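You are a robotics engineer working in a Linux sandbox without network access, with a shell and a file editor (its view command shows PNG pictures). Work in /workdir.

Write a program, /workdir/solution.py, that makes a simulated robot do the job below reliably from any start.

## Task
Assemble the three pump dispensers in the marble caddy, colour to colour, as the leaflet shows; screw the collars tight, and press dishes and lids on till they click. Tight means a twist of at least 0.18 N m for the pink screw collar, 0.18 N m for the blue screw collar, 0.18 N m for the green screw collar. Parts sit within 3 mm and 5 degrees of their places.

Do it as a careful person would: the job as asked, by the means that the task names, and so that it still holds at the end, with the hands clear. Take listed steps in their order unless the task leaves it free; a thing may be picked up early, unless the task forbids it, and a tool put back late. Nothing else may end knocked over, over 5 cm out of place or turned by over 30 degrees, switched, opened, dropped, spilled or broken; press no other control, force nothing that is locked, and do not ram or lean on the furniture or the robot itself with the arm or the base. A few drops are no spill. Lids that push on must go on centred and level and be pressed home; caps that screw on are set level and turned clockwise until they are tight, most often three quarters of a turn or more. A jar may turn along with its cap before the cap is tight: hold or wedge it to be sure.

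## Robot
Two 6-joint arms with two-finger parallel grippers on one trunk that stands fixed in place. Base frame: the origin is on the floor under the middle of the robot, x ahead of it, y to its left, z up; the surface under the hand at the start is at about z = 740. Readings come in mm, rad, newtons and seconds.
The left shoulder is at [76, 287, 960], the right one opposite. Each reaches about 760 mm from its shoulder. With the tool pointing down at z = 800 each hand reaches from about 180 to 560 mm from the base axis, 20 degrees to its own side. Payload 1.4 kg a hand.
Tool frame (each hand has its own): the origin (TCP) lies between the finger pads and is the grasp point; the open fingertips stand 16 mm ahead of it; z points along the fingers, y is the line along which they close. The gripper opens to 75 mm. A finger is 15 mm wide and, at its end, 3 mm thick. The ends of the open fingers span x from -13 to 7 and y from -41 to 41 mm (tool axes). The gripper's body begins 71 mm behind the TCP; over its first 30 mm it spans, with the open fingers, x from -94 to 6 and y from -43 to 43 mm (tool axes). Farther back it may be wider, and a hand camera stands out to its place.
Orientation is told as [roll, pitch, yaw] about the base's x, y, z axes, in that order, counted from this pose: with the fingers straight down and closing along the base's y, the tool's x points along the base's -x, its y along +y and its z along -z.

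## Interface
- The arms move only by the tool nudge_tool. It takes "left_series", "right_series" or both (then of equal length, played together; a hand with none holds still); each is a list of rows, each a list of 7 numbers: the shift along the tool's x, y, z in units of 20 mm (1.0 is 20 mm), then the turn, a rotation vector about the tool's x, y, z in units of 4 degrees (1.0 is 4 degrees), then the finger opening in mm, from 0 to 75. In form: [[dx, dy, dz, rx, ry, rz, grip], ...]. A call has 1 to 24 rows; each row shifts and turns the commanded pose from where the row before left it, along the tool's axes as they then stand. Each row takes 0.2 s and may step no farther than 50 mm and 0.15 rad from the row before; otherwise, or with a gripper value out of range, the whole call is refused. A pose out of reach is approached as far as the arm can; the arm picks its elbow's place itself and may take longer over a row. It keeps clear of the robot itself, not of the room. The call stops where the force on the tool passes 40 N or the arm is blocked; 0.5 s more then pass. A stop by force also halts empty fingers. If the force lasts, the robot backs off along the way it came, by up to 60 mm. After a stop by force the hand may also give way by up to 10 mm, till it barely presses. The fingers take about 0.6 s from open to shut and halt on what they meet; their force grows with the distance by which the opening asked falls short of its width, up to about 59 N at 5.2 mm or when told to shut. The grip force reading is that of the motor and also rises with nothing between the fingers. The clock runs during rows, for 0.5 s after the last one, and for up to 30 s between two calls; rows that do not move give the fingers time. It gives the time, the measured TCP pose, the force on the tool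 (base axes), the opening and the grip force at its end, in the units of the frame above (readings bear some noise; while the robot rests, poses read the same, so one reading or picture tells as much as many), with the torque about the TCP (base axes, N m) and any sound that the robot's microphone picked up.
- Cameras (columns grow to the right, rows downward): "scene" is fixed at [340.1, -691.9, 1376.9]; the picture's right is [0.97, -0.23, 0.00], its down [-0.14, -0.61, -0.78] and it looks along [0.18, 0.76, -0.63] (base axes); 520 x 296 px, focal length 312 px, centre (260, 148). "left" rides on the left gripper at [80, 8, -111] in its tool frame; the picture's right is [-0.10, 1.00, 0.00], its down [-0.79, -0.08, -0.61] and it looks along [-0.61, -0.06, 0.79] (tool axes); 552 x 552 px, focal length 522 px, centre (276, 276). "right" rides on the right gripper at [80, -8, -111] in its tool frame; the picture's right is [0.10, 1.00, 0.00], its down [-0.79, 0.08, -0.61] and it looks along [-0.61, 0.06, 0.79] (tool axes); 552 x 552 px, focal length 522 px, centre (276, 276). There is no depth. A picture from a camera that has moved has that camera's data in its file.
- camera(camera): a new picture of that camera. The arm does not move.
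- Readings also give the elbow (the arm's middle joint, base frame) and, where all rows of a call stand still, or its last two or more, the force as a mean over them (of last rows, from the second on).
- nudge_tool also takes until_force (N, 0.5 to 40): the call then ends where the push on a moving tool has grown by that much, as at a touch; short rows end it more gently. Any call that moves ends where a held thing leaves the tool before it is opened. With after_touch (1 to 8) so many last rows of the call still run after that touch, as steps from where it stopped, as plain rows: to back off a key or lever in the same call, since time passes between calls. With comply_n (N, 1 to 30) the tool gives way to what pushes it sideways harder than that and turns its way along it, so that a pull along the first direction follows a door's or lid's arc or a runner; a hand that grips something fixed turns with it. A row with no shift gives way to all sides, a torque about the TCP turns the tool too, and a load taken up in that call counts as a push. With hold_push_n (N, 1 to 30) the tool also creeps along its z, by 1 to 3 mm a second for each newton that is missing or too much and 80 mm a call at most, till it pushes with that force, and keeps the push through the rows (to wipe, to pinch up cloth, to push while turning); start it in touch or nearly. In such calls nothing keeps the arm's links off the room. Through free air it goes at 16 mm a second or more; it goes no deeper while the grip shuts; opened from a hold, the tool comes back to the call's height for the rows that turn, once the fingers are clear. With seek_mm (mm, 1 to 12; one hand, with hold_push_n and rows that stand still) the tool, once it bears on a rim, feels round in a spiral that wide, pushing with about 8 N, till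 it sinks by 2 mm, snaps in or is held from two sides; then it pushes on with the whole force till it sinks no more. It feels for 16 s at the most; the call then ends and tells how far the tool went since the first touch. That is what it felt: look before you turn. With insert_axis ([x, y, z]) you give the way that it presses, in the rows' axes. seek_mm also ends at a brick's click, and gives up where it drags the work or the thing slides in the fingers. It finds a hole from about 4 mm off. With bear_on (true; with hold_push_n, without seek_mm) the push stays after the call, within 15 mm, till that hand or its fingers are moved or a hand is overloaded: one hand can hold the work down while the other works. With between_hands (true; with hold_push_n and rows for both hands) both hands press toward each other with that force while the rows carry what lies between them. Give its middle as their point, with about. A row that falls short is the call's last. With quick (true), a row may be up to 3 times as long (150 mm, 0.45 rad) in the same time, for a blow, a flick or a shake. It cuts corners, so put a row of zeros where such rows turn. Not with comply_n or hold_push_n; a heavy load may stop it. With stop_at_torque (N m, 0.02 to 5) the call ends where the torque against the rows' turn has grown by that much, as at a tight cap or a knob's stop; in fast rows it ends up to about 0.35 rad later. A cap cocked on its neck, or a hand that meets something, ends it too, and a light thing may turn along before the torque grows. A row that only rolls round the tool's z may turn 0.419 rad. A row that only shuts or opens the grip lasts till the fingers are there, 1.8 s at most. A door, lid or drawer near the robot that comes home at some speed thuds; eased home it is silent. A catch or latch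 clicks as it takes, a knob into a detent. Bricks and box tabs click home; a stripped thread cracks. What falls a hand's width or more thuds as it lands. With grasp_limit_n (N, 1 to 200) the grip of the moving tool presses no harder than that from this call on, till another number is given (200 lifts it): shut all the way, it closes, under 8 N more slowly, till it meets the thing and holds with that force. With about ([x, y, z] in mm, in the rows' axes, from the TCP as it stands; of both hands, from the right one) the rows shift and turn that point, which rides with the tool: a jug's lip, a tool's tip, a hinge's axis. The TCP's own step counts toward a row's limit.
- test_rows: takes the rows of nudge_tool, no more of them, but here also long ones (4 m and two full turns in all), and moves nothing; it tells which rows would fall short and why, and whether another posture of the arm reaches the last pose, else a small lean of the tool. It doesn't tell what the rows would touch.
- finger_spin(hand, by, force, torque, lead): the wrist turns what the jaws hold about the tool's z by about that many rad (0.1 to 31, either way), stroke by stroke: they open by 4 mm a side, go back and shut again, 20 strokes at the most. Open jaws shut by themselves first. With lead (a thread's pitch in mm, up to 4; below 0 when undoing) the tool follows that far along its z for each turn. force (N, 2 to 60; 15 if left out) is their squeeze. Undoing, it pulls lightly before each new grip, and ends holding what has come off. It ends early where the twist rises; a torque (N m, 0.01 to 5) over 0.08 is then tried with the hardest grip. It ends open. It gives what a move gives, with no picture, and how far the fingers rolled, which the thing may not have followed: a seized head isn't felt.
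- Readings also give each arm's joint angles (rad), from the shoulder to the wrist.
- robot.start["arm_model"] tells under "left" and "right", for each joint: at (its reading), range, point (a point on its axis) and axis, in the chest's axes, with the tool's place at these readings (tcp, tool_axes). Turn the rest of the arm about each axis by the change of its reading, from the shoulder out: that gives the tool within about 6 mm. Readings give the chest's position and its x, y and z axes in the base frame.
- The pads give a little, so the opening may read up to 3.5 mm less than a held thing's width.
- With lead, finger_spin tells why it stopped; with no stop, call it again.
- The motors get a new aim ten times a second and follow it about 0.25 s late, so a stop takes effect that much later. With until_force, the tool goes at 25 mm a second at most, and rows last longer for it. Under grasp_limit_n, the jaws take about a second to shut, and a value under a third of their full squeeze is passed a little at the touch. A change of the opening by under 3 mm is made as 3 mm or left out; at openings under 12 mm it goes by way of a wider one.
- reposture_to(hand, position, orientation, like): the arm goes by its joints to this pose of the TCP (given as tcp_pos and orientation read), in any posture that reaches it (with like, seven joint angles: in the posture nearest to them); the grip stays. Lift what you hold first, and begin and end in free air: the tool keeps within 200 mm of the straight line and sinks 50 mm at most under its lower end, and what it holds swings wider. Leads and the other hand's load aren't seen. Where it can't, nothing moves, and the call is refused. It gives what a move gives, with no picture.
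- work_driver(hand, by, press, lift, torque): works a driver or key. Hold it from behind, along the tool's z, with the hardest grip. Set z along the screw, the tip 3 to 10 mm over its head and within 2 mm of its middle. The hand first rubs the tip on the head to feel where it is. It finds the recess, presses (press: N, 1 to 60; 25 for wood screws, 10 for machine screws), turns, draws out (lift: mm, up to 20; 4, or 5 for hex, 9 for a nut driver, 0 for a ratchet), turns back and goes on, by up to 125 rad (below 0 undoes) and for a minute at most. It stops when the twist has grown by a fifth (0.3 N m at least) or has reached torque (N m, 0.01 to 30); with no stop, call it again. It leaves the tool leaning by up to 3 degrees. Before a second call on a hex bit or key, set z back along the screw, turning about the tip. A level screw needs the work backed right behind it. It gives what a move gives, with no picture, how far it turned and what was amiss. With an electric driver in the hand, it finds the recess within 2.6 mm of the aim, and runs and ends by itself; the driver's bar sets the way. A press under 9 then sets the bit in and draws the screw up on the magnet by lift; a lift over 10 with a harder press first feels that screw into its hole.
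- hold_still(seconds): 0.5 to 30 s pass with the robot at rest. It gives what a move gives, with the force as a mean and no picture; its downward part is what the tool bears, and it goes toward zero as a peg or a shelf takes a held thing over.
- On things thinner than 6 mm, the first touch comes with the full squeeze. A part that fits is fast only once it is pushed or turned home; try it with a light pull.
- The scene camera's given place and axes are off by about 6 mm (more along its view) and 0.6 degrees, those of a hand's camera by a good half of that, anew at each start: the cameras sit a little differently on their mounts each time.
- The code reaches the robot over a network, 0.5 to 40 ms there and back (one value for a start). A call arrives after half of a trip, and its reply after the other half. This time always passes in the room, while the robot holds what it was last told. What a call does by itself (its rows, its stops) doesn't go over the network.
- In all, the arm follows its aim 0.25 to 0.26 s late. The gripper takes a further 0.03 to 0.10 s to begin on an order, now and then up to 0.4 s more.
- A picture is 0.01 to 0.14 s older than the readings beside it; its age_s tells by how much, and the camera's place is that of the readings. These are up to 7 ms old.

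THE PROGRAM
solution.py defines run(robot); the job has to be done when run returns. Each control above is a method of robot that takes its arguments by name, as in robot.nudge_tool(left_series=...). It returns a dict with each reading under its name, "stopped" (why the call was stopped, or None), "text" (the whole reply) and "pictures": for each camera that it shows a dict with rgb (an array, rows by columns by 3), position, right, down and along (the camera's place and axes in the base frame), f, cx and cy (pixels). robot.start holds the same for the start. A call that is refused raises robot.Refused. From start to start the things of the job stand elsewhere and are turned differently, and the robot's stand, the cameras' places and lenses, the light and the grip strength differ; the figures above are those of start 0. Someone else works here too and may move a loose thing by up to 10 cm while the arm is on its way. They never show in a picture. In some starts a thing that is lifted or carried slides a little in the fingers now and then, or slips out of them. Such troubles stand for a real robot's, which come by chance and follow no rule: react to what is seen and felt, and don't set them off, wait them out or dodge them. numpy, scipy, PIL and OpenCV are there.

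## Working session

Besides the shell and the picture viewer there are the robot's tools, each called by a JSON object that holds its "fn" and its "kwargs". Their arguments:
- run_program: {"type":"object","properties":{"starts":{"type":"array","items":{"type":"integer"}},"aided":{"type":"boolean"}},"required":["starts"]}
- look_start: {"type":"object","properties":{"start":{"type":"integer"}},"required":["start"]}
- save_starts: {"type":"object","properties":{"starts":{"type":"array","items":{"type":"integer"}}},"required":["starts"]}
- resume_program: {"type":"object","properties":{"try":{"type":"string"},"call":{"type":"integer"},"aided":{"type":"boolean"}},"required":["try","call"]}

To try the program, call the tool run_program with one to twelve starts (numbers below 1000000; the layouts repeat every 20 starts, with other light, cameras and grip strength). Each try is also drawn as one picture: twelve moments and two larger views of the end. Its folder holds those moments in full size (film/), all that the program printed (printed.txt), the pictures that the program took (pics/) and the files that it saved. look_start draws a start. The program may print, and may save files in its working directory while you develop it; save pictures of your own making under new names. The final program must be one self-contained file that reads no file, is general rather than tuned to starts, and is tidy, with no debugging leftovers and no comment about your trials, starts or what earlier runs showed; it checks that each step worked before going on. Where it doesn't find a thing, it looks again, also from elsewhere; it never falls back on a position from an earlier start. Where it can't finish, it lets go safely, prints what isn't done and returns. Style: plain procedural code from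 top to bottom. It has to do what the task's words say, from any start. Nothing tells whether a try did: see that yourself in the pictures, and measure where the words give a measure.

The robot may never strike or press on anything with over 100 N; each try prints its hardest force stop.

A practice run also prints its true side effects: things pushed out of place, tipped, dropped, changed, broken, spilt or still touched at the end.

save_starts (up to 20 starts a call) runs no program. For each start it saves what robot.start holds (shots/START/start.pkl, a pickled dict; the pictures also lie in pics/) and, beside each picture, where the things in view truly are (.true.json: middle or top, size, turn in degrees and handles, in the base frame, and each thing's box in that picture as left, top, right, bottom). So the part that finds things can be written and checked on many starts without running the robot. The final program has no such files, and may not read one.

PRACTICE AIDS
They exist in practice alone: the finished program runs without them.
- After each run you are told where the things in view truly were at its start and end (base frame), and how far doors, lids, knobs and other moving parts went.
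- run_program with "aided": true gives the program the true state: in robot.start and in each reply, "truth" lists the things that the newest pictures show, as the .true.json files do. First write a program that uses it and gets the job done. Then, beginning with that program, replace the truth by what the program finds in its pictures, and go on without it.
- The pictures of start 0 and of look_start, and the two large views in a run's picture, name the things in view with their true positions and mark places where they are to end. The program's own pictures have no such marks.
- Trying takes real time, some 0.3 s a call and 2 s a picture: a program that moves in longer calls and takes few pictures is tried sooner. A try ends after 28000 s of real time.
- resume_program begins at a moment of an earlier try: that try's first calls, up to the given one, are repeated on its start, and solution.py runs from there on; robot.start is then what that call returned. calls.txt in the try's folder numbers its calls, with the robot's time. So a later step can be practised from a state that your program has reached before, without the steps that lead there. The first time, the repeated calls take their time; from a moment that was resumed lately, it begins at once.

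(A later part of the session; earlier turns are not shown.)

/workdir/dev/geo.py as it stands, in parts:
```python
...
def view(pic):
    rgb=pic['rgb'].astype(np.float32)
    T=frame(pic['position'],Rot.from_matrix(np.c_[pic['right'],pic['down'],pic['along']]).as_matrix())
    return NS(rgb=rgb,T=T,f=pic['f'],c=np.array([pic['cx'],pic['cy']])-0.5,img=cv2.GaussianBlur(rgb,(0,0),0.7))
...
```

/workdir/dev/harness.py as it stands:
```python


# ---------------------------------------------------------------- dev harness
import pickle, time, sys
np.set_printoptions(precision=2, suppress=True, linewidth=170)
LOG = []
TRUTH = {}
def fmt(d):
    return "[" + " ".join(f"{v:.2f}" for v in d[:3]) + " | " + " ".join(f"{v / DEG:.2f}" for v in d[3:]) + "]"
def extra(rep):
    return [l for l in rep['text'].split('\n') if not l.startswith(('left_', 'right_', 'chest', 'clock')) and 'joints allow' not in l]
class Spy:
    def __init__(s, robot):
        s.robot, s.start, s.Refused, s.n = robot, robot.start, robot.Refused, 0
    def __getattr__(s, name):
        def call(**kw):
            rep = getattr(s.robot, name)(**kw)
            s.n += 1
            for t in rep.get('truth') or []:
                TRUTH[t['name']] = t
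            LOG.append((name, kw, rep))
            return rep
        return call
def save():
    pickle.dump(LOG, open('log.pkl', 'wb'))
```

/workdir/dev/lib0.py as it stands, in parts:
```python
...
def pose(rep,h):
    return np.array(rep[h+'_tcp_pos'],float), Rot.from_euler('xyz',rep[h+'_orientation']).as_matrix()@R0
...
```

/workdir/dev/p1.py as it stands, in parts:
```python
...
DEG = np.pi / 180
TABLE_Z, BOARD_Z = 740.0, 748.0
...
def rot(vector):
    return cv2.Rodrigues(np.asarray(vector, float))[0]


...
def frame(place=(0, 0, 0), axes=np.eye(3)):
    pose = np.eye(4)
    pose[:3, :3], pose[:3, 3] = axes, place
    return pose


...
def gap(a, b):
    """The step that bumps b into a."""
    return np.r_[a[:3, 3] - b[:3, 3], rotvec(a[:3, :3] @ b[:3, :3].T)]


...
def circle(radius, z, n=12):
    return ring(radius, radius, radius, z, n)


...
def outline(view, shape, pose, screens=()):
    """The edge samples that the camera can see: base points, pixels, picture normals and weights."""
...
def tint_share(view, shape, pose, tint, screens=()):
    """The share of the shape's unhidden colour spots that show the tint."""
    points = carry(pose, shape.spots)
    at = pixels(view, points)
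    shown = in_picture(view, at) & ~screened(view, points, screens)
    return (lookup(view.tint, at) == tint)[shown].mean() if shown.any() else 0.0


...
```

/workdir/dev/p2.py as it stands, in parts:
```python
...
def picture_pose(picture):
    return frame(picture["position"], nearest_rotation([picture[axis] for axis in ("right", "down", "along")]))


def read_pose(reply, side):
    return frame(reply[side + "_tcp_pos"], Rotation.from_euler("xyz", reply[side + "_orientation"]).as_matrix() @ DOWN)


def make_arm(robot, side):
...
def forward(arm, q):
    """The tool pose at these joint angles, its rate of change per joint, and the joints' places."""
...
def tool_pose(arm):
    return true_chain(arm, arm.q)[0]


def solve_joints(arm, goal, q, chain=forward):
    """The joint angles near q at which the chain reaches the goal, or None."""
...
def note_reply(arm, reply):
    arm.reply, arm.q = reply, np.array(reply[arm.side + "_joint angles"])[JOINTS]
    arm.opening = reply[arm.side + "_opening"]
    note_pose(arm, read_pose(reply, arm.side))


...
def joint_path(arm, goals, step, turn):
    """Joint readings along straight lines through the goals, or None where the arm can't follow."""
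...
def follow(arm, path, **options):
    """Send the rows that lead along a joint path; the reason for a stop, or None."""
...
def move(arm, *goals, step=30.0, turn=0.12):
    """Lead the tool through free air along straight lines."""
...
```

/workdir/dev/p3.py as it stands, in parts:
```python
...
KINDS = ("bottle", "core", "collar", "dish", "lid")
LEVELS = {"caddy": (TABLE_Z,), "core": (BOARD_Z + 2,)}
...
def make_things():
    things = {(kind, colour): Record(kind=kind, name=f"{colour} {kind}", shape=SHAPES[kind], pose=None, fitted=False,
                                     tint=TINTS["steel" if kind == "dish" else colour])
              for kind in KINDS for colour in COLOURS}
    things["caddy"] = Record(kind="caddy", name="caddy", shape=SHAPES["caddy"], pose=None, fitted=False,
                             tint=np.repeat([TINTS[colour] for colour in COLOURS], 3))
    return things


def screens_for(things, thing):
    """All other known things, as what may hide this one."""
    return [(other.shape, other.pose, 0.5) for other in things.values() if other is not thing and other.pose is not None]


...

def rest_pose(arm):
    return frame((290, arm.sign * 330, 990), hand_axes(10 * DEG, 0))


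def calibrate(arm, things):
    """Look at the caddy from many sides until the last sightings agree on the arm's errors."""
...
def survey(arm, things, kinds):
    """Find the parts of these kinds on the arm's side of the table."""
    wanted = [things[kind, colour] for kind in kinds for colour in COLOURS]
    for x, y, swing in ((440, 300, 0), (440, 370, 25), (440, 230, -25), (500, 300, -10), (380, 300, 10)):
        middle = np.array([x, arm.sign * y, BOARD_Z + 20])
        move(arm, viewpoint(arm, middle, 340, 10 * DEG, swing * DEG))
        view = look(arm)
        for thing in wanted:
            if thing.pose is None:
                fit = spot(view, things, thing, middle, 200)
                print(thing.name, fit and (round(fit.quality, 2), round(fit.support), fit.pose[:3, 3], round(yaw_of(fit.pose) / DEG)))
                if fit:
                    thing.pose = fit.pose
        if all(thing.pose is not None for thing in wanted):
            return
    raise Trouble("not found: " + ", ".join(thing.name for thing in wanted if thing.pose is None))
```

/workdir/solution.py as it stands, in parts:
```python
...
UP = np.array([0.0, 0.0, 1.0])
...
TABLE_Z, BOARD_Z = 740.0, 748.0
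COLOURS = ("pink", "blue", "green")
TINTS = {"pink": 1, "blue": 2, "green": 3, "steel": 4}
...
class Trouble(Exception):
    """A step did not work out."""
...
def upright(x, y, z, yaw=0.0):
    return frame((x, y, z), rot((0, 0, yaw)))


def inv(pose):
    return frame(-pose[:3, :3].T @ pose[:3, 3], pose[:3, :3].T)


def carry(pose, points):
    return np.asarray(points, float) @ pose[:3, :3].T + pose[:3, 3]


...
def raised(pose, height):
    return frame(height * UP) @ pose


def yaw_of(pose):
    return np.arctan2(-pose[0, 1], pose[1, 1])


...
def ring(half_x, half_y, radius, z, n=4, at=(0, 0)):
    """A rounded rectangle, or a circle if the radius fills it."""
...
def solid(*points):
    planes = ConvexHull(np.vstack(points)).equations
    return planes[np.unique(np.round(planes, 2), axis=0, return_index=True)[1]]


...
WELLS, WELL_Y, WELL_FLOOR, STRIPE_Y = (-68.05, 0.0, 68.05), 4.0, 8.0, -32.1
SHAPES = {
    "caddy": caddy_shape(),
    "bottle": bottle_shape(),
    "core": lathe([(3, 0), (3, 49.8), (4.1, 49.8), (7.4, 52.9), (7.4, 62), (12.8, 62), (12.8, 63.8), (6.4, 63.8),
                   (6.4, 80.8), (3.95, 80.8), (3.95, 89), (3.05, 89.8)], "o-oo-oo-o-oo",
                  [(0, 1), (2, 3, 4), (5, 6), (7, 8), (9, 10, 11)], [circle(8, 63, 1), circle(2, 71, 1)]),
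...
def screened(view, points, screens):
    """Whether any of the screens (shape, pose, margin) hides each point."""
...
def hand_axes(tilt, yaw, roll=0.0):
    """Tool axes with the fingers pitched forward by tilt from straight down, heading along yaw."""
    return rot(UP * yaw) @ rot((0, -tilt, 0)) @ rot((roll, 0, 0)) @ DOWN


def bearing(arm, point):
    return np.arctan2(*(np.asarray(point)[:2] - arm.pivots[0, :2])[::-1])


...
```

{"fn": "run_program", "kwargs": {"starts": [1,2], "aided": true}}

```text
start 1: the program ran to its end; ended at 219 s after 82 calls; force stops 0; side effects: none; picture: runs/008_start1/film.png
truly, at the start (base frame, mm): marble dispenser caddy middle [483.0, 40.0, 753.0], turned -90.0 degrees; pink square bottle middle [500.0, 363.0, 789.0], turned -98.0 degrees; pink pump core middle [380.0, 304.0, 795.0], turned -98.0 degrees; blue square bottle middle [489.0, 289.0, 789.0], turned -98.0 degrees; blue pump core middle [401.0, 453.0, 795.0], turned -98.0 degrees; green square bottle middle [510.0, 437.0, 789.0], turned -98.0 degrees; green pump core middle [391.0, 378.0, 795.0], turned -98.0 degrees; pink screw collar middle [365.0, -177.0, 758.0], turned -90.0 degrees; steel pump dish middle [443.0, -177.0, 757.0], turned -90.0 degrees; pink dust lid middle [521.0, -327.0, 767.0], turned -90.0 degrees; blue screw collar middle [365.0, -252.0, 758.0], turned -90.0 degrees; steel pump dish middle [443.0, -252.0, 757.0], turned -90.0 degrees; blue dust lid middle [521.0, -177.0, 767.0], turned -90.0 degrees; green screw collar middle [365.0, -327.0, 758.0], turned -90.0 degrees; steel pump dish middle [443.0, -327.0, 757.0], turned -90.0 degrees; green dust lid middle [521.0, -252.0, 767.0], turned -90.0 degrees
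truly, at the end (base frame, mm): marble dispenser caddy middle [483.0, 40.0, 753.0], turned -90.0 degrees; pink square bottle middle [500.0, 363.0, 789.0], turned -98.0 degrees; pink pump core middle [380.0, 304.0, 795.0], turned -98.0 degrees; blue square bottle middle [489.0, 289.0, 789.0], turned -98.0 degrees; blue pump core middle [401.0, 453.0, 795.0], turned -98.0 degrees; green square bottle middle [510.0, 437.0, 789.0], turned -98.0 degrees; green pump core middle [391.0, 378.0, 795.0], turned -98.0 degrees; pink screw collar middle [365.0, -177.0, 758.0], turned -90.0 degrees; steel pump dish middle [443.0, -177.0, 757.0], turned -90.0 degrees; pink dust lid middle [521.0, -327.0, 767.0], turned -90.0 degrees; blue screw collar middle [365.0, -252.0, 758.0], turned -90.0 degrees; steel pump dish middle [443.0, -252.0, 757.0], turned -90.0 degrees; blue dust lid middle [521.0, -177.0, 767.0], turned -90.0 degrees; green screw collar middle [365.0, -327.0, 758.0], turned -90.0 degrees; steel pump dish middle [443.0, -327.0, 757.0], turned -90.0 degrees; green dust lid middle [521.0, -252.0, 767.0], turned -90.0 degrees
up20 fast [3.21 1.98 3.13 | 0.00 -0.66 0.38] [0.81 0.95 0.94 | 0.00 0.12 0.10]
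up20 mid [3.70 1.89 1.39 | 0.00 -0.63 0.45] [0.43 0.55 0.52 | 0.00 0.06 0.05]
up20 slow [1.71 2.17 -2.10 | 0.04 -0.56 0.53] [1.22 0.49 1.60 | 0.05 0.11 0.08]
up10 mid [-0.34 1.91 -4.79 | 0.04 -0.38 0.50] [0.75 0.35 1.75 | 0.05 0.20 0.05]
slant fast [0.56 4.19 -1.81 | 0.09 -0.68 0.49] [0.75 0.83 0.80 | 0.03 0.12 0.05]
slant mid [1.34 3.58 -2.45 | 0.00 -0.60 0.38] [0.43 0.54 0.95 | 0.00 0.07 0.05]
slant slow [-0.85 0.62 -6.07 | 0.00 -0.51 0.37] [1.00 1.21 1.32 | 0.00 0.08 0.05]
L [-2.18 -1.94 -7.72 | 0.01 -0.57 0.39] [0.65 0.34 0.69 | 0.03 0.08 0.06]

start 2: the program ran to its end; ended at 218 s after 82 calls; force stops 0; side effects: none; picture: runs/008_start2/film.png
truly, at the start (base frame, mm): marble dispenser caddy middle [483.0, 40.0, 753.0], turned -90.0 degrees; pink square bottle middle [493.0, 366.0, 789.0], turned -89.0 degrees; pink pump core middle [384.0, 290.0, 795.0], turned -89.0 degrees; blue square bottle middle [494.0, 291.0, 789.0], turned -89.0 degrees; pink screw collar middle [342.0, -175.0, 758.0], turned -87.0 degrees; steel pump dish middle [420.0, -170.0, 757.0], turned -87.0 degrees; pink dust lid middle [506.0, -316.0, 767.0], turned -87.0 degrees; blue screw collar middle [346.0, -250.0, 758.0], turned -87.0 degrees; steel pump dish middle [424.0, -245.0, 757.0], turned -87.0 degrees; blue dust lid middle [497.0, -166.0, 767.0], turned -87.0 degrees; green screw collar middle [351.0, -325.0, 758.0], turned -87.0 degrees; steel pump dish middle [428.0, -320.0, 757.0], turned -87.0 degrees; green dust lid middle [502.0, -241.0, 767.0], turned -87.0 degrees; right pump dispenser parts board middle [424.0, -245.0, 744.0], turned -87.0 degrees; left pump dispenser parts board middle [443.0, 366.0, 762.0], turned -89.0 degrees
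truly, at the end (base frame, mm): marble dispenser caddy middle [483.0, 40.0, 753.0], turned -90.0 degrees; pink square bottle middle [493.0, 366.0, 789.0], turned -89.0 degrees; pink pump core middle [384.0, 290.0, 795.0], turned -89.0 degrees; blue square bottle middle [494.0, 291.0, 789.0], turned -89.0 degrees; pink screw collar middle [342.0, -175.0, 758.0], turned -87.0 degrees; steel pump dish middle [420.0, -170.0, 757.0], turned -87.0 degrees; pink dust lid middle [506.0, -316.0, 767.0], turned -87.0 degrees; blue screw collar middle [346.0, -250.0, 758.0], turned -87.0 degrees; steel pump dish middle [424.0, -245.0, 757.0], turned -87.0 degrees; blue dust lid middle [497.0, -166.0, 767.0], turned -87.0 degrees; green screw collar middle [351.0, -325.0, 758.0], turned -87.0 degrees; steel pump dish middle [428.0, -320.0, 757.0], turned -87.0 degrees; green dust lid middle [502.0, -241.0, 767.0], turned -87.0 degrees; left pump dispenser parts board middle [443.0, 366.0, 762.0], turned -89.0 degrees; right pump dispenser parts board middle [424.0, -245.0, 744.0], turned -87.0 degrees; pump dispenser leaflet middle [841.0, -5.0, 873.0], turned -78.0 degrees
up20 fast [4.27 2.17 5.01 | -0.08 -1.12 0.14] [0.48 0.63 0.47 | 0.02 0.09 0.06]
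up20 mid [4.64 2.21 3.38 | -0.13 -0.97 0.16] [0.61 0.41 0.54 | 0.04 0.08 0.06]
up20 slow [2.57 2.24 0.20 | -0.16 -0.94 0.15] [1.09 0.38 1.28 | 0.02 0.07 0.07]
up10 mid [1.26 2.34 -1.92 | -0.15 -0.82 0.20] [0.46 0.44 1.99 | 0.02 0.17 0.06]
slant fast [1.61 3.45 -0.01 | -0.24 -1.05 0.02] [0.44 0.53 0.77 | 0.01 0.11 0.04]
slant mid [2.30 2.84 -0.28 | -0.33 -1.01 -0.07] [0.44 0.18 0.28 | 0.00 0.04 0.04]
slant slow [0.08 0.28 -3.67 | -0.29 -0.94 -0.08] [1.14 1.26 1.36 | 0.04 0.08 0.08]
L [-1.24 -1.92 -5.50 | -0.24 -0.98 0.02] [0.28 0.24 0.50 | 0.03 0.04 0.02]
```

```bash
cd /workdir; cat > /tmp/t2.py <<'E'
exec(open('/workdir/dev/p1.py').read()); exec(open('/workdir/dev/p2.py').read()); exec(open('/workdir/dev/harness.py').read())
L=pickle.load(open('/workdir/runs/008_start2/log.pkl','rb'))
st=pickle.load(open('/workdir/shots/2/start.pkl','rb'))
for dec in (9,3,2):
    C=read_pose(st,'right'); G=[]
    for i,(n,kw,r) in enumerate(L):
        for row in np.round(kw.get('right_series',[]),dec): C=C@frame(np.array(row[:3])*20,rot(np.array(row[3:6])*4*DEG))
        G.append(gap(read_pose(r,'right'),C))
    G=np.array(G[2:]).reshape(8,10,6); print(dec)
    for g in G: print(fmt(g[1:].mean(0)),fmt(g[1:].std(0)), g[:,2] if dec==9 else '')
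E
./py /tmp/t2.py
```

```text
9
[0.95 0.82 6.19 | 0.44 -0.44 -0.01] [0.38 0.70 0.46 | 0.05 0.07 0.06] [6.04 5.92 6.97 6.05 5.75 6.   6.7  6.62 6.22 5.47]
[1.24 1.06 4.56 | 0.32 -0.34 0.02] [0.64 0.37 0.55 | 0.07 0.06 0.06] [5.25 4.92 4.5  4.66 4.6  4.52 3.6  5.24 5.26 3.74]
[-0.47 -0.09 1.38 | 0.28 -0.34 0.01] [0.93 0.68 1.28 | 0.04 0.05 0.07] [ 3.55  4.24  2.23  2.12  0.85  1.76  0.59  0.58  0.21 -0.12]
[-1.60 -0.77 -0.73 | 0.21 -0.23 0.05] [0.30 0.56 1.99 | 0.10 0.14 0.06] [ 1.21 -2.74 -0.18 -3.6  -2.29 -1.93 -1.12  2.28  1.75  1.21]
[-1.96 0.35 1.18 | 0.27 -0.47 -0.13] [0.39 0.57 0.77 | 0.06 0.09 0.04] [ 1.2   1.86  1.76  1.72  0.69  1.72 -0.74  1.19  1.08  1.3 ]
[-1.05 0.24 0.90 | 0.18 -0.49 -0.22] [0.38 0.27 0.29 | 0.02 0.03 0.04] [0.93 1.27 1.36 0.8  0.97 0.67 0.8  1.11 0.75 0.42]
[-1.39 -3.13 -2.49 | 0.17 -0.41 -0.23] [0.38 1.65 1.36 | 0.07 0.06 0.08] [-0.13 -1.04 -0.47 -2.2  -1.35 -1.75 -3.55 -3.74 -4.59 -3.68]
[-1.22 -5.69 -4.32 | 0.23 -0.41 -0.13] [0.31 0.19 0.49 | 0.03 0.04 0.02] [-3.84 -3.39 -4.55 -3.43 -4.72 -4.48 -4.41 -4.6  -4.64 -4.66]
3
[0.94 0.81 6.30 | 0.45 -0.44 -0.01] [0.38 0.70 0.45 | 0.05 0.07 0.06] 
[1.29 1.10 4.92 | 0.32 -0.35 0.01] [0.65 0.38 0.54 | 0.07 0.06 0.06] 
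[-0.99 -0.46 2.19 | 0.28 -0.34 0.00] [1.18 0.85 1.16 | 0.04 0.05 0.07] 
[-2.51 -1.44 0.48 | 0.22 -0.24 0.05] [0.30 0.56 2.05 | 0.10 0.14 0.06] 
[-2.87 -0.31 2.63 | 0.28 -0.47 -0.13] [0.39 0.57 0.76 | 0.06 0.09 0.04] 
[-1.91 -0.36 2.60 | 0.19 -0.49 -0.22] [0.40 0.28 0.23 | 0.02 0.03 0.04] 
[-2.49 -4.63 -0.33 | 0.18 -0.41 -0.23] [0.45 2.04 1.24 | 0.07 0.06 0.08] 
[-2.46 -7.80 -1.78 | 0.24 -0.42 -0.13] [0.31 0.19 0.46 | 0.03 0.04 0.02] 
2
[1.19 0.92 6.77 | 0.42 -0.40 0.07] [0.46 0.81 0.50 | 0.05 0.07 0.06] 
[0.85 0.95 1.91 | 0.29 -0.30 0.09] [0.59 0.36 1.76 | 0.07 0.06 0.06] 
[4.63 3.78 -8.33 | 0.25 -0.30 0.08] [1.69 1.33 3.32 | 0.04 0.05 0.07] 
[7.89 6.22 -11.90 | 0.18 -0.19 0.12] [0.32 0.58 2.59 | 0.10 0.14 0.06] 
[8.23 7.84 -8.24 | 0.25 -0.43 -0.05] [0.50 0.58 0.73 | 0.06 0.09 0.04] 
[8.61 7.61 -11.67 | 0.16 -0.45 -0.15] [0.32 0.30 1.69 | 0.02 0.03 0.04] 
[17.35 3.36 -22.37 | 0.14 -0.37 -0.15] [3.89 1.88 3.30 | 0.07 0.06 0.08] 
[23.14 -0.00 -31.78 | 0.20 -0.38 -0.06] [0.29 0.36 2.16 | 0.03 0.04 0.02] 
```

```bash
cd /workdir; cat > /tmp/t2.py <<'E'
exec(open('/workdir/dev/p1.py').read()); exec(open('/workdir/dev/p2.py').read()); exec(open('/workdir/dev/harness.py').read())
for run,s,side,n0,n1 in (('007_start1',1,'right',1,100),('006_start0',0,'left',26,175)):
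    L=pickle.load(open(f'/workdir/runs/{run}/log.pkl','rb'))
    st=pickle.load(open(f'/workdir/shots/{s}/start.pkl','rb')); arm=make_arm(Record(start=st),side)
    C=read_pose(st,side); X=[];Y=[]
    for i,(n,kw,r) in enumerate(L):
        if side+'_series' not in kw: continue
        for row in kw.get(side+'_series',[]): C=C@frame(np.array(row[:3])*20,rot(np.array(row[3:6])*4*DEG))
        note_reply(arm,r); qc=solve_joints(arm,C,arm.q)
        if n0<=i<n1:
            J=forward(arm,arm.q)[1]; tau=J.T@np.r_[np.array(r[side+'_wrist_force'])/1000,r[side+'_ft_torque']]
            X.append(arm.q-qc);Y.append(tau)
    X=np.array(X);Y=np.array(Y)
    for j in range(6):
        p=np.polyfit(X[:,j],Y[:,j],1); print(j,p,np.corrcoef(X[:,j],Y[:,j])[0,1].round(2),Y[:,j].std().round(3),(X[:,j].std()/DEG).round(2))
E
./py /tmp/t2.py
```

```text
0 [2.09 0.01] 0.02 0.255 0.15
1 [8.81 0.  ] 0.18 0.311 0.36
2 [15.83  0.11] 0.27 0.413 0.41
3 [-9.61  0.09] -0.22 0.289 0.38
4 [ 3.05 -0.  ] 0.16 0.079 0.24
5 [0.32 0.  ] 0.04 0.034 0.24
0 [10.68 -0.  ] 0.11 0.225 0.13
1 [-2.33  0.04] -0.04 0.251 0.26
2 [30.22 -0.05] 0.42 0.359 0.29
3 [-2.42  0.03] -0.06 0.227 0.32
4 [-1.18  0.01] -0.05 0.089 0.2
5 [ 1.75 -0.  ] 0.15 0.04 0.19
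```

```bash
cd /workdir
cat > dev/p4.py <<'E'

# ---------------------------------------------------------------- planning
# Per kind: the height on the part at which it is gripped, its width there, what it goes
# onto, and its height over that thing's foot when it first meets it and when it is home.

PARTS = {
    "bottle": Record(grip=56.0, width=48.2, base="caddy", meets=26.0, home=WELL_FLOOR),
    "core": Record(grip=76.0, width=12.8, base="bottle", meets=82.0, home=20.0),
    "collar": Record(grip=11.5, width=37.5, base="core", meets=77.0, home=50.5),
    "dish": Record(grip=14.0, width=29.6, base="core", meets=89.8, home=81.5),
    "lid": Record(grip=24.0, width=38.1, base="bottle", meets=90.5, home=84.0),
}
PINCH = np.array([0.0, 0.0, 10.0])  # where the fingers hold a part, in the tool frame


def grasp_pose(thing, pose, tilt, yaw):
    axes = hand_axes(tilt, yaw)
    return frame(carry(pose, PARTS[thing.kind].grip * UP) - axes @ PINCH, axes)


def base_of(things, thing):
    kind = PARTS[thing.kind].base
    return things["caddy"] if kind == "caddy" else things[kind, thing.colour]


def seat_of(things, thing):
    """The pose in which the thing is home."""
    x, y = (WELLS[COLOURS.index(thing.colour)], WELL_Y) if thing.kind == "bottle" else (0, 0)
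    return base_of(things, thing).pose @ upright(x, y, PARTS[thing.kind].home)


def hand_points(opening):
    """Points on the fingers, the gripper's body and the camera, in the tool frame, each with a radius."""
    finger = np.array([(0, 1.5, 13, 3), (-15, 1.5, 2, 2), (3, 4, -10, 4), (-30, 2, -14, 2), (-3, 9, -37, 9), (-55, 4, -45, 5)])
    fingers = [finger * (1, side, 1, 1) + (0, side * opening / 2, 0, 0) for side in (-1, 1)]
    body = [(x, y, -91, 20) for x in (-14, -44, -74) for y in (-40, 0, 40)]
    return np.vstack([*fingers, body, [(45, 0, -120, 12), (83, 0, -115, 22)]])


def distances(things, points, spared):
    """How far, at least, each point is from all known things but the spared ones."""
    least = points[:, 2] - BOARD_Z + 8
    for other in things.values():
        if other.pose is not None and not any(other is thing for thing in spared):
            local = carry(inv(other.pose), points)
            for planes in other.shape.solids:
                least = np.minimum(least, (local @ planes[:, :3].T + planes[:, 3]).max(1))
    return least


def stance_cost(arm, things, thing, pose, tool, opening, spared):
    """How cramped the hand is at a tool pose, and how much of the part at pose is hidden from its camera."""
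    hand = hand_points(opening)
    room = (distances(things, carry(tool, hand[:, :3]), spared) - hand[:, 3]).min()
    eye = Record(pose=tool @ arm.mount, screens=[])
    axis = carry(pose, np.linspace(0.3, 1, 5)[:, None] * thing.shape.height * UP)
    screens = [(o.shape, o.pose, 8.0) for o in things.values() if o.pose is not None and not any(o is t for t in spared)]
    return np.inf if room < 3 else 30 / min(room, 20) + 4 * screened(eye, axis, screens).mean()


def reach_cost(arm, tools):
    """How near to its limits the arm comes at these tool poses."""
    q, worst = np.array([arm.sign * -bearing(arm, tools[0][:3, 3]), 0.8, 1.3, 0.5, 1.57, 0]), 0.0
    for tool in tools:
        q = solve_joints(arm, tool, q)
        if q is None:
            return np.inf
        spare = min((q - arm.limits[:, 0]).min(), (arm.limits[:, 1] - q).min(), q[2] - 0.4, 2.65 - q[2])
        if spare < 0.08:
            return np.inf
        worst = max(worst, 0.5 / spare)
    return worst


def headings(arm, thing, pose):
    """The tool yaws at which the thing at pose can be held."""
    middle = bearing(arm, pose[:3, 3])
    if thing.shape.round:
        return middle + np.arange(-90, 91, 15) * DEG
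    nearest = middle + (yaw_of(pose) - middle + np.pi / 4) % (np.pi / 2) - np.pi / 4
    return nearest + np.array([-90, 0, 90]) * DEG


def safe_height(things):
    """The level that clears all that stands on the table."""
    return 15 + max(thing.pose[2, 3] + thing.shape.height for thing in things.values() if thing.pose is not None)


def best_heading(arm, things, thing, pose, tilt, spared, swings=(0,)):
    """The cost and the tool yaw of the best way to hold the thing at pose with this tilt."""
    lift, options = safe_height(things) - pose[2, 3], []
    for yaw in headings(arm, thing, pose):
        tools = [grasp_pose(thing, pose, tilt, yaw + swing) for swing in swings]
        cost = max(stance_cost(arm, things, thing, pose, tool, PARTS[thing.kind].width + 12, spared) for tool in tools)
        if cost < np.inf:
            cost += reach_cost(arm, tools + [raised(grasp_pose(thing, pose, tilt, yaw), lift)])
        options.append((cost + abs(yaw - bearing(arm, pose[:3, 3])), yaw))
    return min(options)


def plan_grasp(arm, things, thing):
    """The tilt and the yaws for picking the thing up and for setting it on its seat."""
    seat, options = seat_of(things, thing), []
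    spared = [thing] + [other for other in things.values() if other.fitted and other.colour == thing.colour] + [things["caddy"]]
    swings = (-30 * DEG, 0, 30 * DEG) if thing.kind == "collar" else (0,)
    for tilt in np.arange(15, 56, 5) * DEG:
        place_cost, place_yaw = best_heading(arm, things, thing, seat, tilt, spared, swings)
        if place_cost < np.inf:
            pick_cost, pick_yaw = best_heading(arm, things, thing, thing.pose, tilt, [thing])
            options.append(Record(cost=pick_cost + place_cost + 4 * tilt, tilt=tilt, pick_yaw=pick_yaw, place_yaw=place_yaw))
    plan = min(options, key=lambda option: option.cost, default=None)
    if plan is None or plan.cost == np.inf:
        raise Trouble(f"no way to hold the {thing.name}")
    return plan
E
./py - <<'E'
s=open('/workdir/dev/p3.py').read()
s=s.replace('''Record(kind=kind, name=f"{colour} {kind}", shape=SHAPES[kind], pose=None, fitted=False,
                                     tint=TINTS["steel" if kind == "dish" else colour])''','''Record(kind=kind, colour=colour, name=f"{colour} {kind}", shape=SHAPES[kind], pose=None,
                                     fitted=False, tint=TINTS["steel" if kind == "dish" else colour])''')
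s=s.replace('''Record(kind="caddy", name="caddy", shape=SHAPES["caddy"], pose=None, fitted=False,''','''Record(kind="caddy", colour=None, name="caddy", shape=SHAPES["caddy"], pose=None, fitted=False,''')
open('/workdir/dev/p3.py','w').write(s)
E
cat > dev/build.sh <<'E'
#!/bin/bash
cd /workdir/dev; cat p[0-9].py "$@" > ../solution.py
E
cat > /tmp/t3.py <<'E'
import glob
for f in sorted(glob.glob('/workdir/dev/p[0-9].py'))+['/workdir/dev/harness.py']: exec(open(f).read())
def world(bx,by,byaw,rx,ryaw,cad=(483,40,-90)):
    T=make_things(); T['caddy'].pose=upright(cad[0],cad[1],740,cad[2]*DEG); B=upright(bx,by,748,(byaw+90)*DEG); R=upright(rx,-250,748,(ryaw+90)*DEG)
    for c,y in zip(('blue','pink','green'),(-75,0,75)): T['bottle',c].pose=B@upright(50,y,0)
    for c,y in zip(('pink','green','blue'),(-75,0,75)): T['core',c].pose=B@upright(-60,y,2)
    for c,y in zip(COLOURS,(75,0,-75)): T['collar',c].pose=R@upright(-78,y,0); T['dish',c].pose=R@upright(0,y,0)
    for c,y in zip(('blue','green','pink'),(75,0,-75)): T['lid',c].pose=R@upright(78,y,0)
    n=Record(kind='rail',colour=None,fitted=False,pose=B@upright(-60,0,0),shape=Record(solids=[solid(ring(14,112,1,0),ring(14,112,1,36))],height=36)); T['rail']=n
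    return T
st=pickle.load(open('/workdir/shots/0/start.pkl','rb')); arms=[make_arm(Record(start=st),s) for s in ('left','right')]
if __name__=='__main__':
  for w in ((445,358,-108,440,-93),(450,340,-76,406,-87,(535,24,-92))):
    T=world(*w)
    for kind in KINDS:
        arm=arms[kind not in KINDS[:2]]
        for c in (COLOURS[::-1] if arm is arms[0] else COLOURS):
            t=time.time(); th=T[kind,c]
            try: p=plan_grasp(arm,T,th); print(th.name,round(p.cost,1),np.round(np.array([p.tilt,p.pick_yaw,p.place_yaw])/DEG),round(time.time()-t,1))
            except Trouble as e: print(e)
            th.pose=seat_of(T,th); th.fitted=True
E
./py /tmp/t3.py
```

```text
green bottle 8.7 [ 30. -18.   0.] 0.2
blue bottle 8.9 [ 25. -18. -90.] 0.2
pink bottle 8.3 [ 25. -18. -90.] 0.2
green core 8.4 [ 25.  13. -38.] 0.9
blue core 7.3 [ 25.  23. -31.] 0.9
pink core 7.7 [ 20.   1. -24.] 0.9
pink collar 10.3 [35. 98. 44.] 1.1
blue collar 9.3 [25. 85. 39.] 1.3
green collar 7.7 [15. -4. 32.] 1.3
pink dish 8.0 [35. 18. 44.] 0.8
blue dish 7.2 [25.  7. 39.] 0.9
green dish 6.5 [20. -4. 32.] 0.9
pink lid 7.5 [35. -4. 44.] 0.8
blue lid 6.5 [30. 15. 39.] 0.8
green lid 6.1 [25.  6. 32.] 0.9
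green bottle 16.9 [40. 14. -2.] 0.2
blue bottle 10.7 [30. 14. -2.] 0.2
pink bottle 8.7 [25. 14. -2.] 0.2
green core 9.7 [ 40.  64. -36.] 0.9
blue core 9.2 [ 35.  77. -30.] 0.9
pink core 7.9 [ 25.  -8. -23.] 0.9
pink collar 12.1 [ 40. -50.  39.] 1.0
blue collar 11.0 [30. 85. 34.] 1.3
green collar 9.5 [25. 84. 28.] 1.2
pink dish 9.3 [ 45. -40.  39.] 0.8
blue dish 8.8 [35. 68. 34.] 0.9
green dish 7.5 [25. -4. 28.] 0.9
pink lid 8.8 [40. -3. 39.] 0.8
blue lid 7.4 [35. 17. 34.] 0.9
green lid 6.6 [30.  7. 28.] 0.9
```

```bash
cd /workdir; cat > dev/p5.py <<'E'

# ---------------------------------------------------------------- handling

def standing(pose, level):
    return upright(pose[0, 3], pose[1, 3], level, yaw_of(pose))


def level_of(thing):
    return min(LEVELS.get(thing.kind, (BOARD_Z, TABLE_Z)), key=lambda level: abs(level - thing.pose[2, 3]))


def sight(view, things, thing, prior, spread):
    """The thing's pose if the view shows it near the prior, else None."""
    screens = screens_for(things, thing)
    fit = locate(view, thing.shape, prior, spread, screens)
    share = tint_share(view, thing.shape, fit.pose, thing.tint, screens)
    trace("   ", thing.name, f"q {fit.quality:.2f} n {fit.support:.0f} tint {share:.2f}", fmt(gap(fit.pose, prior)), "sd", fmt(np.sqrt(np.diag(fit.doubt))))
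    return fit.pose if fit.quality > 0.55 else None


def spread_of(thing, across, height, lean):
    return across, across, height, lean, lean, 0.001 if thing.shape.round else 0.04


def travel(arm, things, goal):
    """Go up, over and down to the goal, so that the hand and what it holds pass over everything."""
    here = tool_pose(arm)
    hang = 20 if arm.held is None else here[2, 3] - (here @ arm.hold)[2, 3]
    level = safe_height(things) + hang
    above = [raised(pose, max(0, level - pose[2, 3])) for pose in (here, goal)]
    move(arm, *above, goal)


def set_grip(arm, opening, **options):
    arm.grip = opening
    follow(arm, [arm.q] * 5, **options)


def pick(arm, things, thing, plan):
    part = PARTS[thing.kind]
    arm.grip = min(part.width + 22, 75)
    travel(arm, things, raised(grasp_pose(thing, thing.pose, plan.tilt, plan.pick_yaw), 50))
    for height in (20, 0, 0, 0):
        pose = sight(look(arm), things, thing, standing(thing.pose, level_of(thing)), spread_of(thing, 4, 2, 0.01))
        if pose is None:
            raise Trouble(f"lost sight of the {thing.name}")
        thing.pose = pose
        goal = grasp_pose(thing, pose, plan.tilt, plan.pick_yaw if thing.shape.round else min(headings(arm, thing, pose), key=lambda yaw: abs(yaw - plan.pick_yaw)))
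        trace("  to grasp", fmt(gap(goal, tool_pose(arm))))
        if np.linalg.norm(gap(goal, tool_pose(arm))[:3]) < 1.8:
            break
        move(arm, raised(goal, height), step=5)
    set_grip(arm, 0, grasp_limit_n=40)
    trace("  shut", arm.opening, arm.reply[arm.side + "_grip_force"], extra(arm.reply))
    arm.held, arm.hold = thing, inv(tool_pose(arm)) @ thing.pose
    check_hold(arm, look(arm), things)
    move(arm, raised(tool_pose(arm), 45), step=6)
    check_hold(arm, look(arm), things)


def check_hold(arm, view, things):
    thing, tool = arm.held, tool_pose(arm)
    thing.pose = tool @ arm.hold
    pose = sight(view, things, thing, thing.pose, spread_of(thing, 2, 2, 0.03))
    if pose is None:
        raise Trouble(f"the {thing.name} is not in the hand")
    thing.pose, arm.hold = pose, inv(tool) @ pose


def seated_tool(arm, things, yaw):
    """The tool pose, heading about along yaw, that puts the held thing home."""
    seat = seat_of(things, arm.held)
    turn = yaw - yaw_of(seat @ inv(arm.hold))
    turn = turn if arm.held.shape.round else np.round(turn / (np.pi / 2)) * np.pi / 2
    return seat @ upright(0, 0, 0, turn) @ inv(arm.hold)


def check_base(arm, view, things):
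    base = base_of(things, arm.held)
    pose = sight(view, things, base, base.pose, spread_of(base, 3, 2, 0.015))
    if pose is None:
        raise Trouble(f"lost sight of the {base.name}")
    base.pose = pose


def offset_of(things, thing):
    """The thing's place and lean, seen from its seat."""
    seat = seat_of(things, thing)
    return np.r_[carry(inv(seat), thing.pose[:3, 3]) @ upright(0, 0, 0, yaw_of(seat))[:3, :3].T, np.cross(seat[:3, 2], thing.pose[:3, 2])]
E
cat >> dev/harness.py <<'E'
def trace(*a):
    print(*a)
_locate, _look = locate, look
SHOT = Record(view=None, rgb=None, marks=[], n=0)
def flush():
    if SHOT.view is not None and SHOT.marks:
        im = cv2.resize(SHOT.rgb, None, fx=2, fy=2, interpolation=cv2.INTER_CUBIC)
        for at, col in SHOT.marks:
            for p in at:
                cv2.circle(im, tuple(np.round(((p + 0.5) * 2 - 0.5) * 8).astype(int)), 7, col, -1, cv2.LINE_AA, 3)
        cv2.imwrite(f"ov{SHOT.n:04d}.jpg", im[:830][::-1, ::-1, ::-1])
    SHOT.marks = []
def look(arm):
    flush()
    v = _look(arm)
    SHOT.view, SHOT.rgb, SHOT.n = v, LOG[-1][2]['pictures'][arm.side]['rgb'], arm.robot.n
    trace(f" #{SHOT.n}")
    return v
def locate(view, shape, prior, spread, screens=(), tries=3):
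    f = _locate(view, shape, prior, spread, screens, tries)
    SHOT.marks.append((outline(view, shape, f.pose, screens)[1], (255, 255, 0) if f.quality > 0.55 else (255, 0, 0)))
    FITS.append((SHOT.n, [k for k, s in SHAPES.items() if s is shape], view.pose, prior, spread, [([k for k, s in SHAPES.items() if s is a] or a, b, c) for a, b, c in list(view.screens)[1:] + list(screens)], view.screens[0][1] if view.screens else None, f.pose, f.quality))
    return f
FITS = []
def save():
    flush()
    pickle.dump(LOG, open('log.pkl', 'wb')); pickle.dump(FITS, open('fits.pkl', 'wb'))
def checkpoint(name, arms, things):
    st = ([{k: v for k, v in vars(a).items() if k != 'robot'} for a in arms], things, arms[0].robot.n)
    pickle.dump(st, open(name + '.ck', 'wb')); print('CHECKPOINT', name, arms[0].robot.n)
def restore(robot, path):
    A, things, robot.n = pickle.load(open('/workdir/runs/' + path + '.ck', 'rb'))
    for t in things.values():
        t.shape = SHAPES.get(t.kind, t.shape)
    return [Record(robot=robot, **a) for a in A], things
def state(arm):
    return f"F {arm.reply[arm.side + '_wrist_force']} T {arm.reply[arm.side + '_ft_torque']} open {arm.opening} {arm.reply['stopped']} {extra(arm.reply)}"
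def truth(thing):
    for name, t in TRUTH.items():
        if thing.kind in name and (thing.kind == 'dish' or (thing.colour or '') in name) and 'board' not in name:
            return t['centre'], t['yaw'], t['tilt'], t['foot_top_z']
E
./py - <<'E'
s=open('/workdir/dev/p3.py').read()
s=s.replace('''def rest_pose(arm):''','''def add_rail(things):
    """The cores stand in a rail, which the hand has to keep off."""
    places = np.array([things["core", colour].pose[:2, 3] for colour in COLOURS])
    along = np.linalg.svd(places - places.mean(0))[2][0]
    shape = Record(solids=[solid(ring(115, 14, 1, 0), ring(115, 14, 1, 36))], height=36.0)
    things["rail"] = Record(kind="rail", colour=None, shape=shape, fitted=False,
                            pose=upright(*places.mean(0), BOARD_Z, np.arctan2(along[1], along[0])))


def rest_pose(arm):''')
s=s.replace('''    for x, y, swing in ((440, 300, 0), (440, 370, 25), (440, 230, -25), (500, 300, -10), (380, 300, 10)):''','''    for x, y, swing in ((440, 270, 0), (420, 380, -10), (440, 330, 30), (440, 230, -30), (500, 300, -10), (380, 300, 10)):''')
s=s.replace("print(","trace(")
open('/workdir/dev/p3.py','w').write(s)
E
cat > dev/x4.py <<'E'
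def setup(robot):
    arms = [make_arm(robot, s) for s in ("left", "right")]
    things = make_things()
    for arm in arms:
        move(arm, rest_pose(arm))
        note_reply(arm, robot.hold_still(seconds=1.0))
        arm.given_mount = arm.mount = inv(read_pose(arm.reply, arm.side)) @ picture_pose(robot.camera(camera=arm.side)["pictures"][arm.side])
    for arm, kinds in ((arms[1], KINDS[2:]), (arms[0], KINDS[:2])):
        calibrate(arm, things)
        move(arm, raised(tool_pose(arm), 100))
        survey(arm, things, kinds)
        move(arm, rest_pose(arm))
    add_rail(things)
    checkpoint('setup', arms, things)
    return arms, things
def run(robot):
    robot = Spy(robot)
    try:
        arms, things = setup(robot)
        arm = arms[0]
        for kind in KINDS[:2]:
          for c in COLOURS[::-1]:
            thing = things[kind, c]; part = PARTS[kind]
            plan = plan_grasp(arm, things, thing); print(thing.name, plan)
            pick(arm, things, thing, plan)
            over = part.meets - part.home
            travel(arm, things, raised(seated_tool(arm, things, plan.place_yaw), over + 25))
            for h in (over + 20, over + 4, over - 6, 10, -3):
                v = look(arm); check_hold(arm, v, things); check_base(arm, v, things)
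                print('  OFF', fmt(offset_of(things, thing)), state(arm))
                follow(arm, joint_path(arm, [raised(seated_tool(arm, things, plan.place_yaw), h)] * 2, 4, 0.1), until_force=12)
            v = look(arm); check_hold(arm, v, things); check_base(arm, v, things)
            print('  OFF', fmt(offset_of(things, thing)), state(arm))
            set_grip(arm, part.width + 12); arm.held = None; thing.fitted = True
            move(arm, raised(tool_pose(arm), 40), step=8)
            thing.pose = seat_of(things, thing)
            sight(look(arm), things, thing, thing.pose, spread_of(thing, 2, 2, 0.02)); print(truth(thing))
            checkpoint(kind + c, arms, things)
    except Trouble as e:
        print('TROUBLE', e)
    finally:
        save()
E
dev/build.sh harness.py x4.py
```

```text
(no output)
```

{"fn": "run_program", "kwargs": {"starts": [0], "aided": true}}

```text
start 0: the program ran to its end; ended at 173 s after 140 calls; force stops 0; side effects: pump core green is still touched; picture: runs/009_start0/film.png
truly, at the start (base frame, mm): marble dispenser caddy middle [483.0, 40.0, 753.0], turned -90.0 degrees; pink square bottle middle [493.0, 342.0, 789.0], turned -108.0 degrees; pink pump core middle [365.0, 306.0, 795.0], turned -108.0 degrees; blue square bottle middle [469.0, 271.0, 789.0], turned -108.0 degrees; green square bottle middle [517.0, 414.0, 789.0], turned -108.0 degrees; pink screw collar middle [367.0, -167.0, 758.0], turned -93.0 degrees; steel pump dish middle [445.0, -171.0, 757.0], turned -93.0 degrees; pink dust lid middle [514.0, -325.0, 767.0], turned -93.0 degrees; blue screw collar middle [363.0, -242.0, 758.0], turned -93.0 degrees; steel pump dish middle [440.0, -246.0, 757.0], turned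 -93.0 degrees; blue dust lid middle [522.0, -175.0, 767.0], turned -93.0 degrees; green screw collar middle [358.0, -317.0, 758.0], turned -93.0 degrees; steel pump dish middle [436.0, -321.0, 757.0], turned -93.0 degrees; green dust lid middle [518.0, -250.0, 767.0], turned -93.0 degrees; right pump dispenser parts board middle [440.0, -246.0, 744.0], turned -93.0 degrees; left pump dispenser parts board middle [445.0, 358.0, 762.0], turned -108.0 degrees
truly, at the end (base frame, mm): marble dispenser caddy middle [483.0, 40.0, 753.0], turned -90.0 degrees; pink square bottle middle [487.0, 108.0, 789.0], turned 180.0 degrees; pink pump core middle [365.0, 306.0, 795.0], turned -108.0 degrees; blue square bottle middle [487.0, 40.0, 789.0], turned -180.0 degrees; blue pump core middle [412.0, 448.0, 795.0], turned -108.0 degrees; green square bottle middle [487.0, -28.0, 789.0], turned -90.0 degrees; green pump core middle [388.0, 376.0, 835.0], turned -108.0 degrees; pink screw collar middle [367.0, -167.0, 758.0], turned -93.0 degrees; steel pump dish middle [445.0, -171.0, 757.0], turned -93.0 degrees; pink dust lid middle [514.0, -325.0, 767.0], turned -93.0 degrees; blue screw collar middle [363.0, -242.0, 758.0], turned -93.0 degrees; steel pump dish middle [440.0, -246.0, 757.0], turned -93.0 degrees; blue dust lid middle [522.0, -175.0, 767.0], turned -93.0 degrees; green screw collar middle [358.0, -317.0, 758.0], turned -93.0 degrees; steel pump dish middle [436.0, -321.0, 757.0], turned -93.0 degrees; green dust lid middle [518.0, -250.0, 767.0], turned -93.0 degrees
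00 n 90 tint 1.00 [0.00 0.88 -0.86 | 0.02 0.03 0.11] sd [0.18 0.37 0.38 | 0.31 0.60 0.12]
  OFF [-1.30 -0.73 20.98 | 0.22 0.28 -0.00] F [-3.3, 0.7, -0.2] T [0.0, -0.01, 0.03] open 47.5 None []
 #120
    pink bottle q 0.86 n 159 tint 0.88 [0.06 -0.39 0.05 | -0.35 -0.05 0.12] sd [0.16 0.23 0.09 | 0.21 0.13 0.30]
    caddy q 0.99 n 93 tint 1.00 [0.43 0.23 0.77 | -0.01 0.01 0.00] sd [0.19 0.34 0.37 | 0.29 0.58 0.12]
  OFF [0.35 -0.74 13.73 | -0.34 0.02 0.00] F [-0.4, 0.4, 0.0] T [0.01, 0.0, 0.03] open 47.5 None []
 #122
    pink bottle q 0.85 n 155 tint 0.88 [0.09 0.01 0.02 | -0.01 -0.03 0.15] sd [0.16 0.23 0.09 | 0.21 0.14 0.29]
    caddy q 1.00 n 97 tint 1.00 [-0.13 -0.75 0.28 | 0.01 -0.05 -0.03] sd [0.15 0.30 0.27 | 0.20 0.53 0.08]
  OFF [-0.10 -0.39 8.80 | -0.35 -0.04 0.00] F [-0.4, -0.2, 0.6] T [0.03, 0.04, 0.03] open 47.5 None []
 #124
    pink bottle q 0.89 n 151 tint 0.88 [-0.19 -0.04 0.04 | -0.08 0.13 -0.30] sd [0.20 0.24 0.09 | 0.21 0.17 0.30]
    caddy q 0.99 n 105 tint 1.00 [0.27 0.00 -0.47 | 0.01 -0.22 0.04] sd [0.12 0.20 0.23 | 0.17 0.40 0.07]
  OFF [0.24 -0.49 0.50 | -0.44 0.25 0.00] F [-0.1, -0.6, 2.4] T [0.01, 0.0, 0.02] open 47.5 None []
 #127
    pink bottle q 0.78 n 148 tint 1.00 [-0.01 -0.90 1.06 | -0.53 -0.38 -0.27] sd [0.22 0.24 0.14 | 0.23 0.19 0.32]
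([487.0, 108.0, 789.0], 180.0, 0, [748.0, 830.0])
CHECKPOINT bottlepink 127
green core namespace(cost=np.float64(8.388984793354677), tilt=np.float64(0.4363323129985824), pick_yaw=np.float64(0.23843200243114146), place_yaw=np.float64(-0.6532888517670721))
 #129
    green core q 0.94 n 70 tint 1.00 [-0.32 1.29 0.89 | 0.36 0.04 -0.00] sd [0.60 0.29 0.58 | 0.23 0.42 0.06]
  to grasp [-0.48 1.85 -51.22 | 0.55 0.68 0.54]
 #131
    green core q 0.98 n 81 tint 1.00 [-0.07 -0.43 0.78 | 0.45 0.11 0.00] sd [0.57 0.23 0.41 | 0.19 0.40 0.06]
  to grasp [-1.48 -0.76 -23.59 | 0.20 0.47 0.11]
 #133
    green core q 0.96 n 85 tint 1.00 [-0.07 -0.74 0.79 | 0.42 0.13 -0.00] sd [0.59 0.22 0.32 | 0.18 0.39 0.06]
  to grasp [0.38 -2.35 -0.61 | -0.26 0.13 -0.19]
 #135
    green core q 0.96 n 84 tint 1.00 [-0.10 -0.13 0.87 | 0.40 0.13 -0.00] sd [0.59 0.22 0.31 | 0.18 0.40 0.06]
  to grasp [1.82 -1.25 1.88 | -0.10 -0.29 -0.17]
  shut 11.8 35.9 []
 #138
    green core q 0.98 n 61 tint 1.00 [0.54 0.00 0.49 | 0.36 0.21 -0.00] sd [0.70 0.25 0.39 | 0.23 0.66 0.06]
 #140
    green core q 0.97 n 88 tint 1.00 [0.81 0.04 0.14 | 0.08 -0.82 0.00] sd [0.42 0.13 0.43 | 0.12 0.34 0.06]
TROUBLE the left hand can't reach that far
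```

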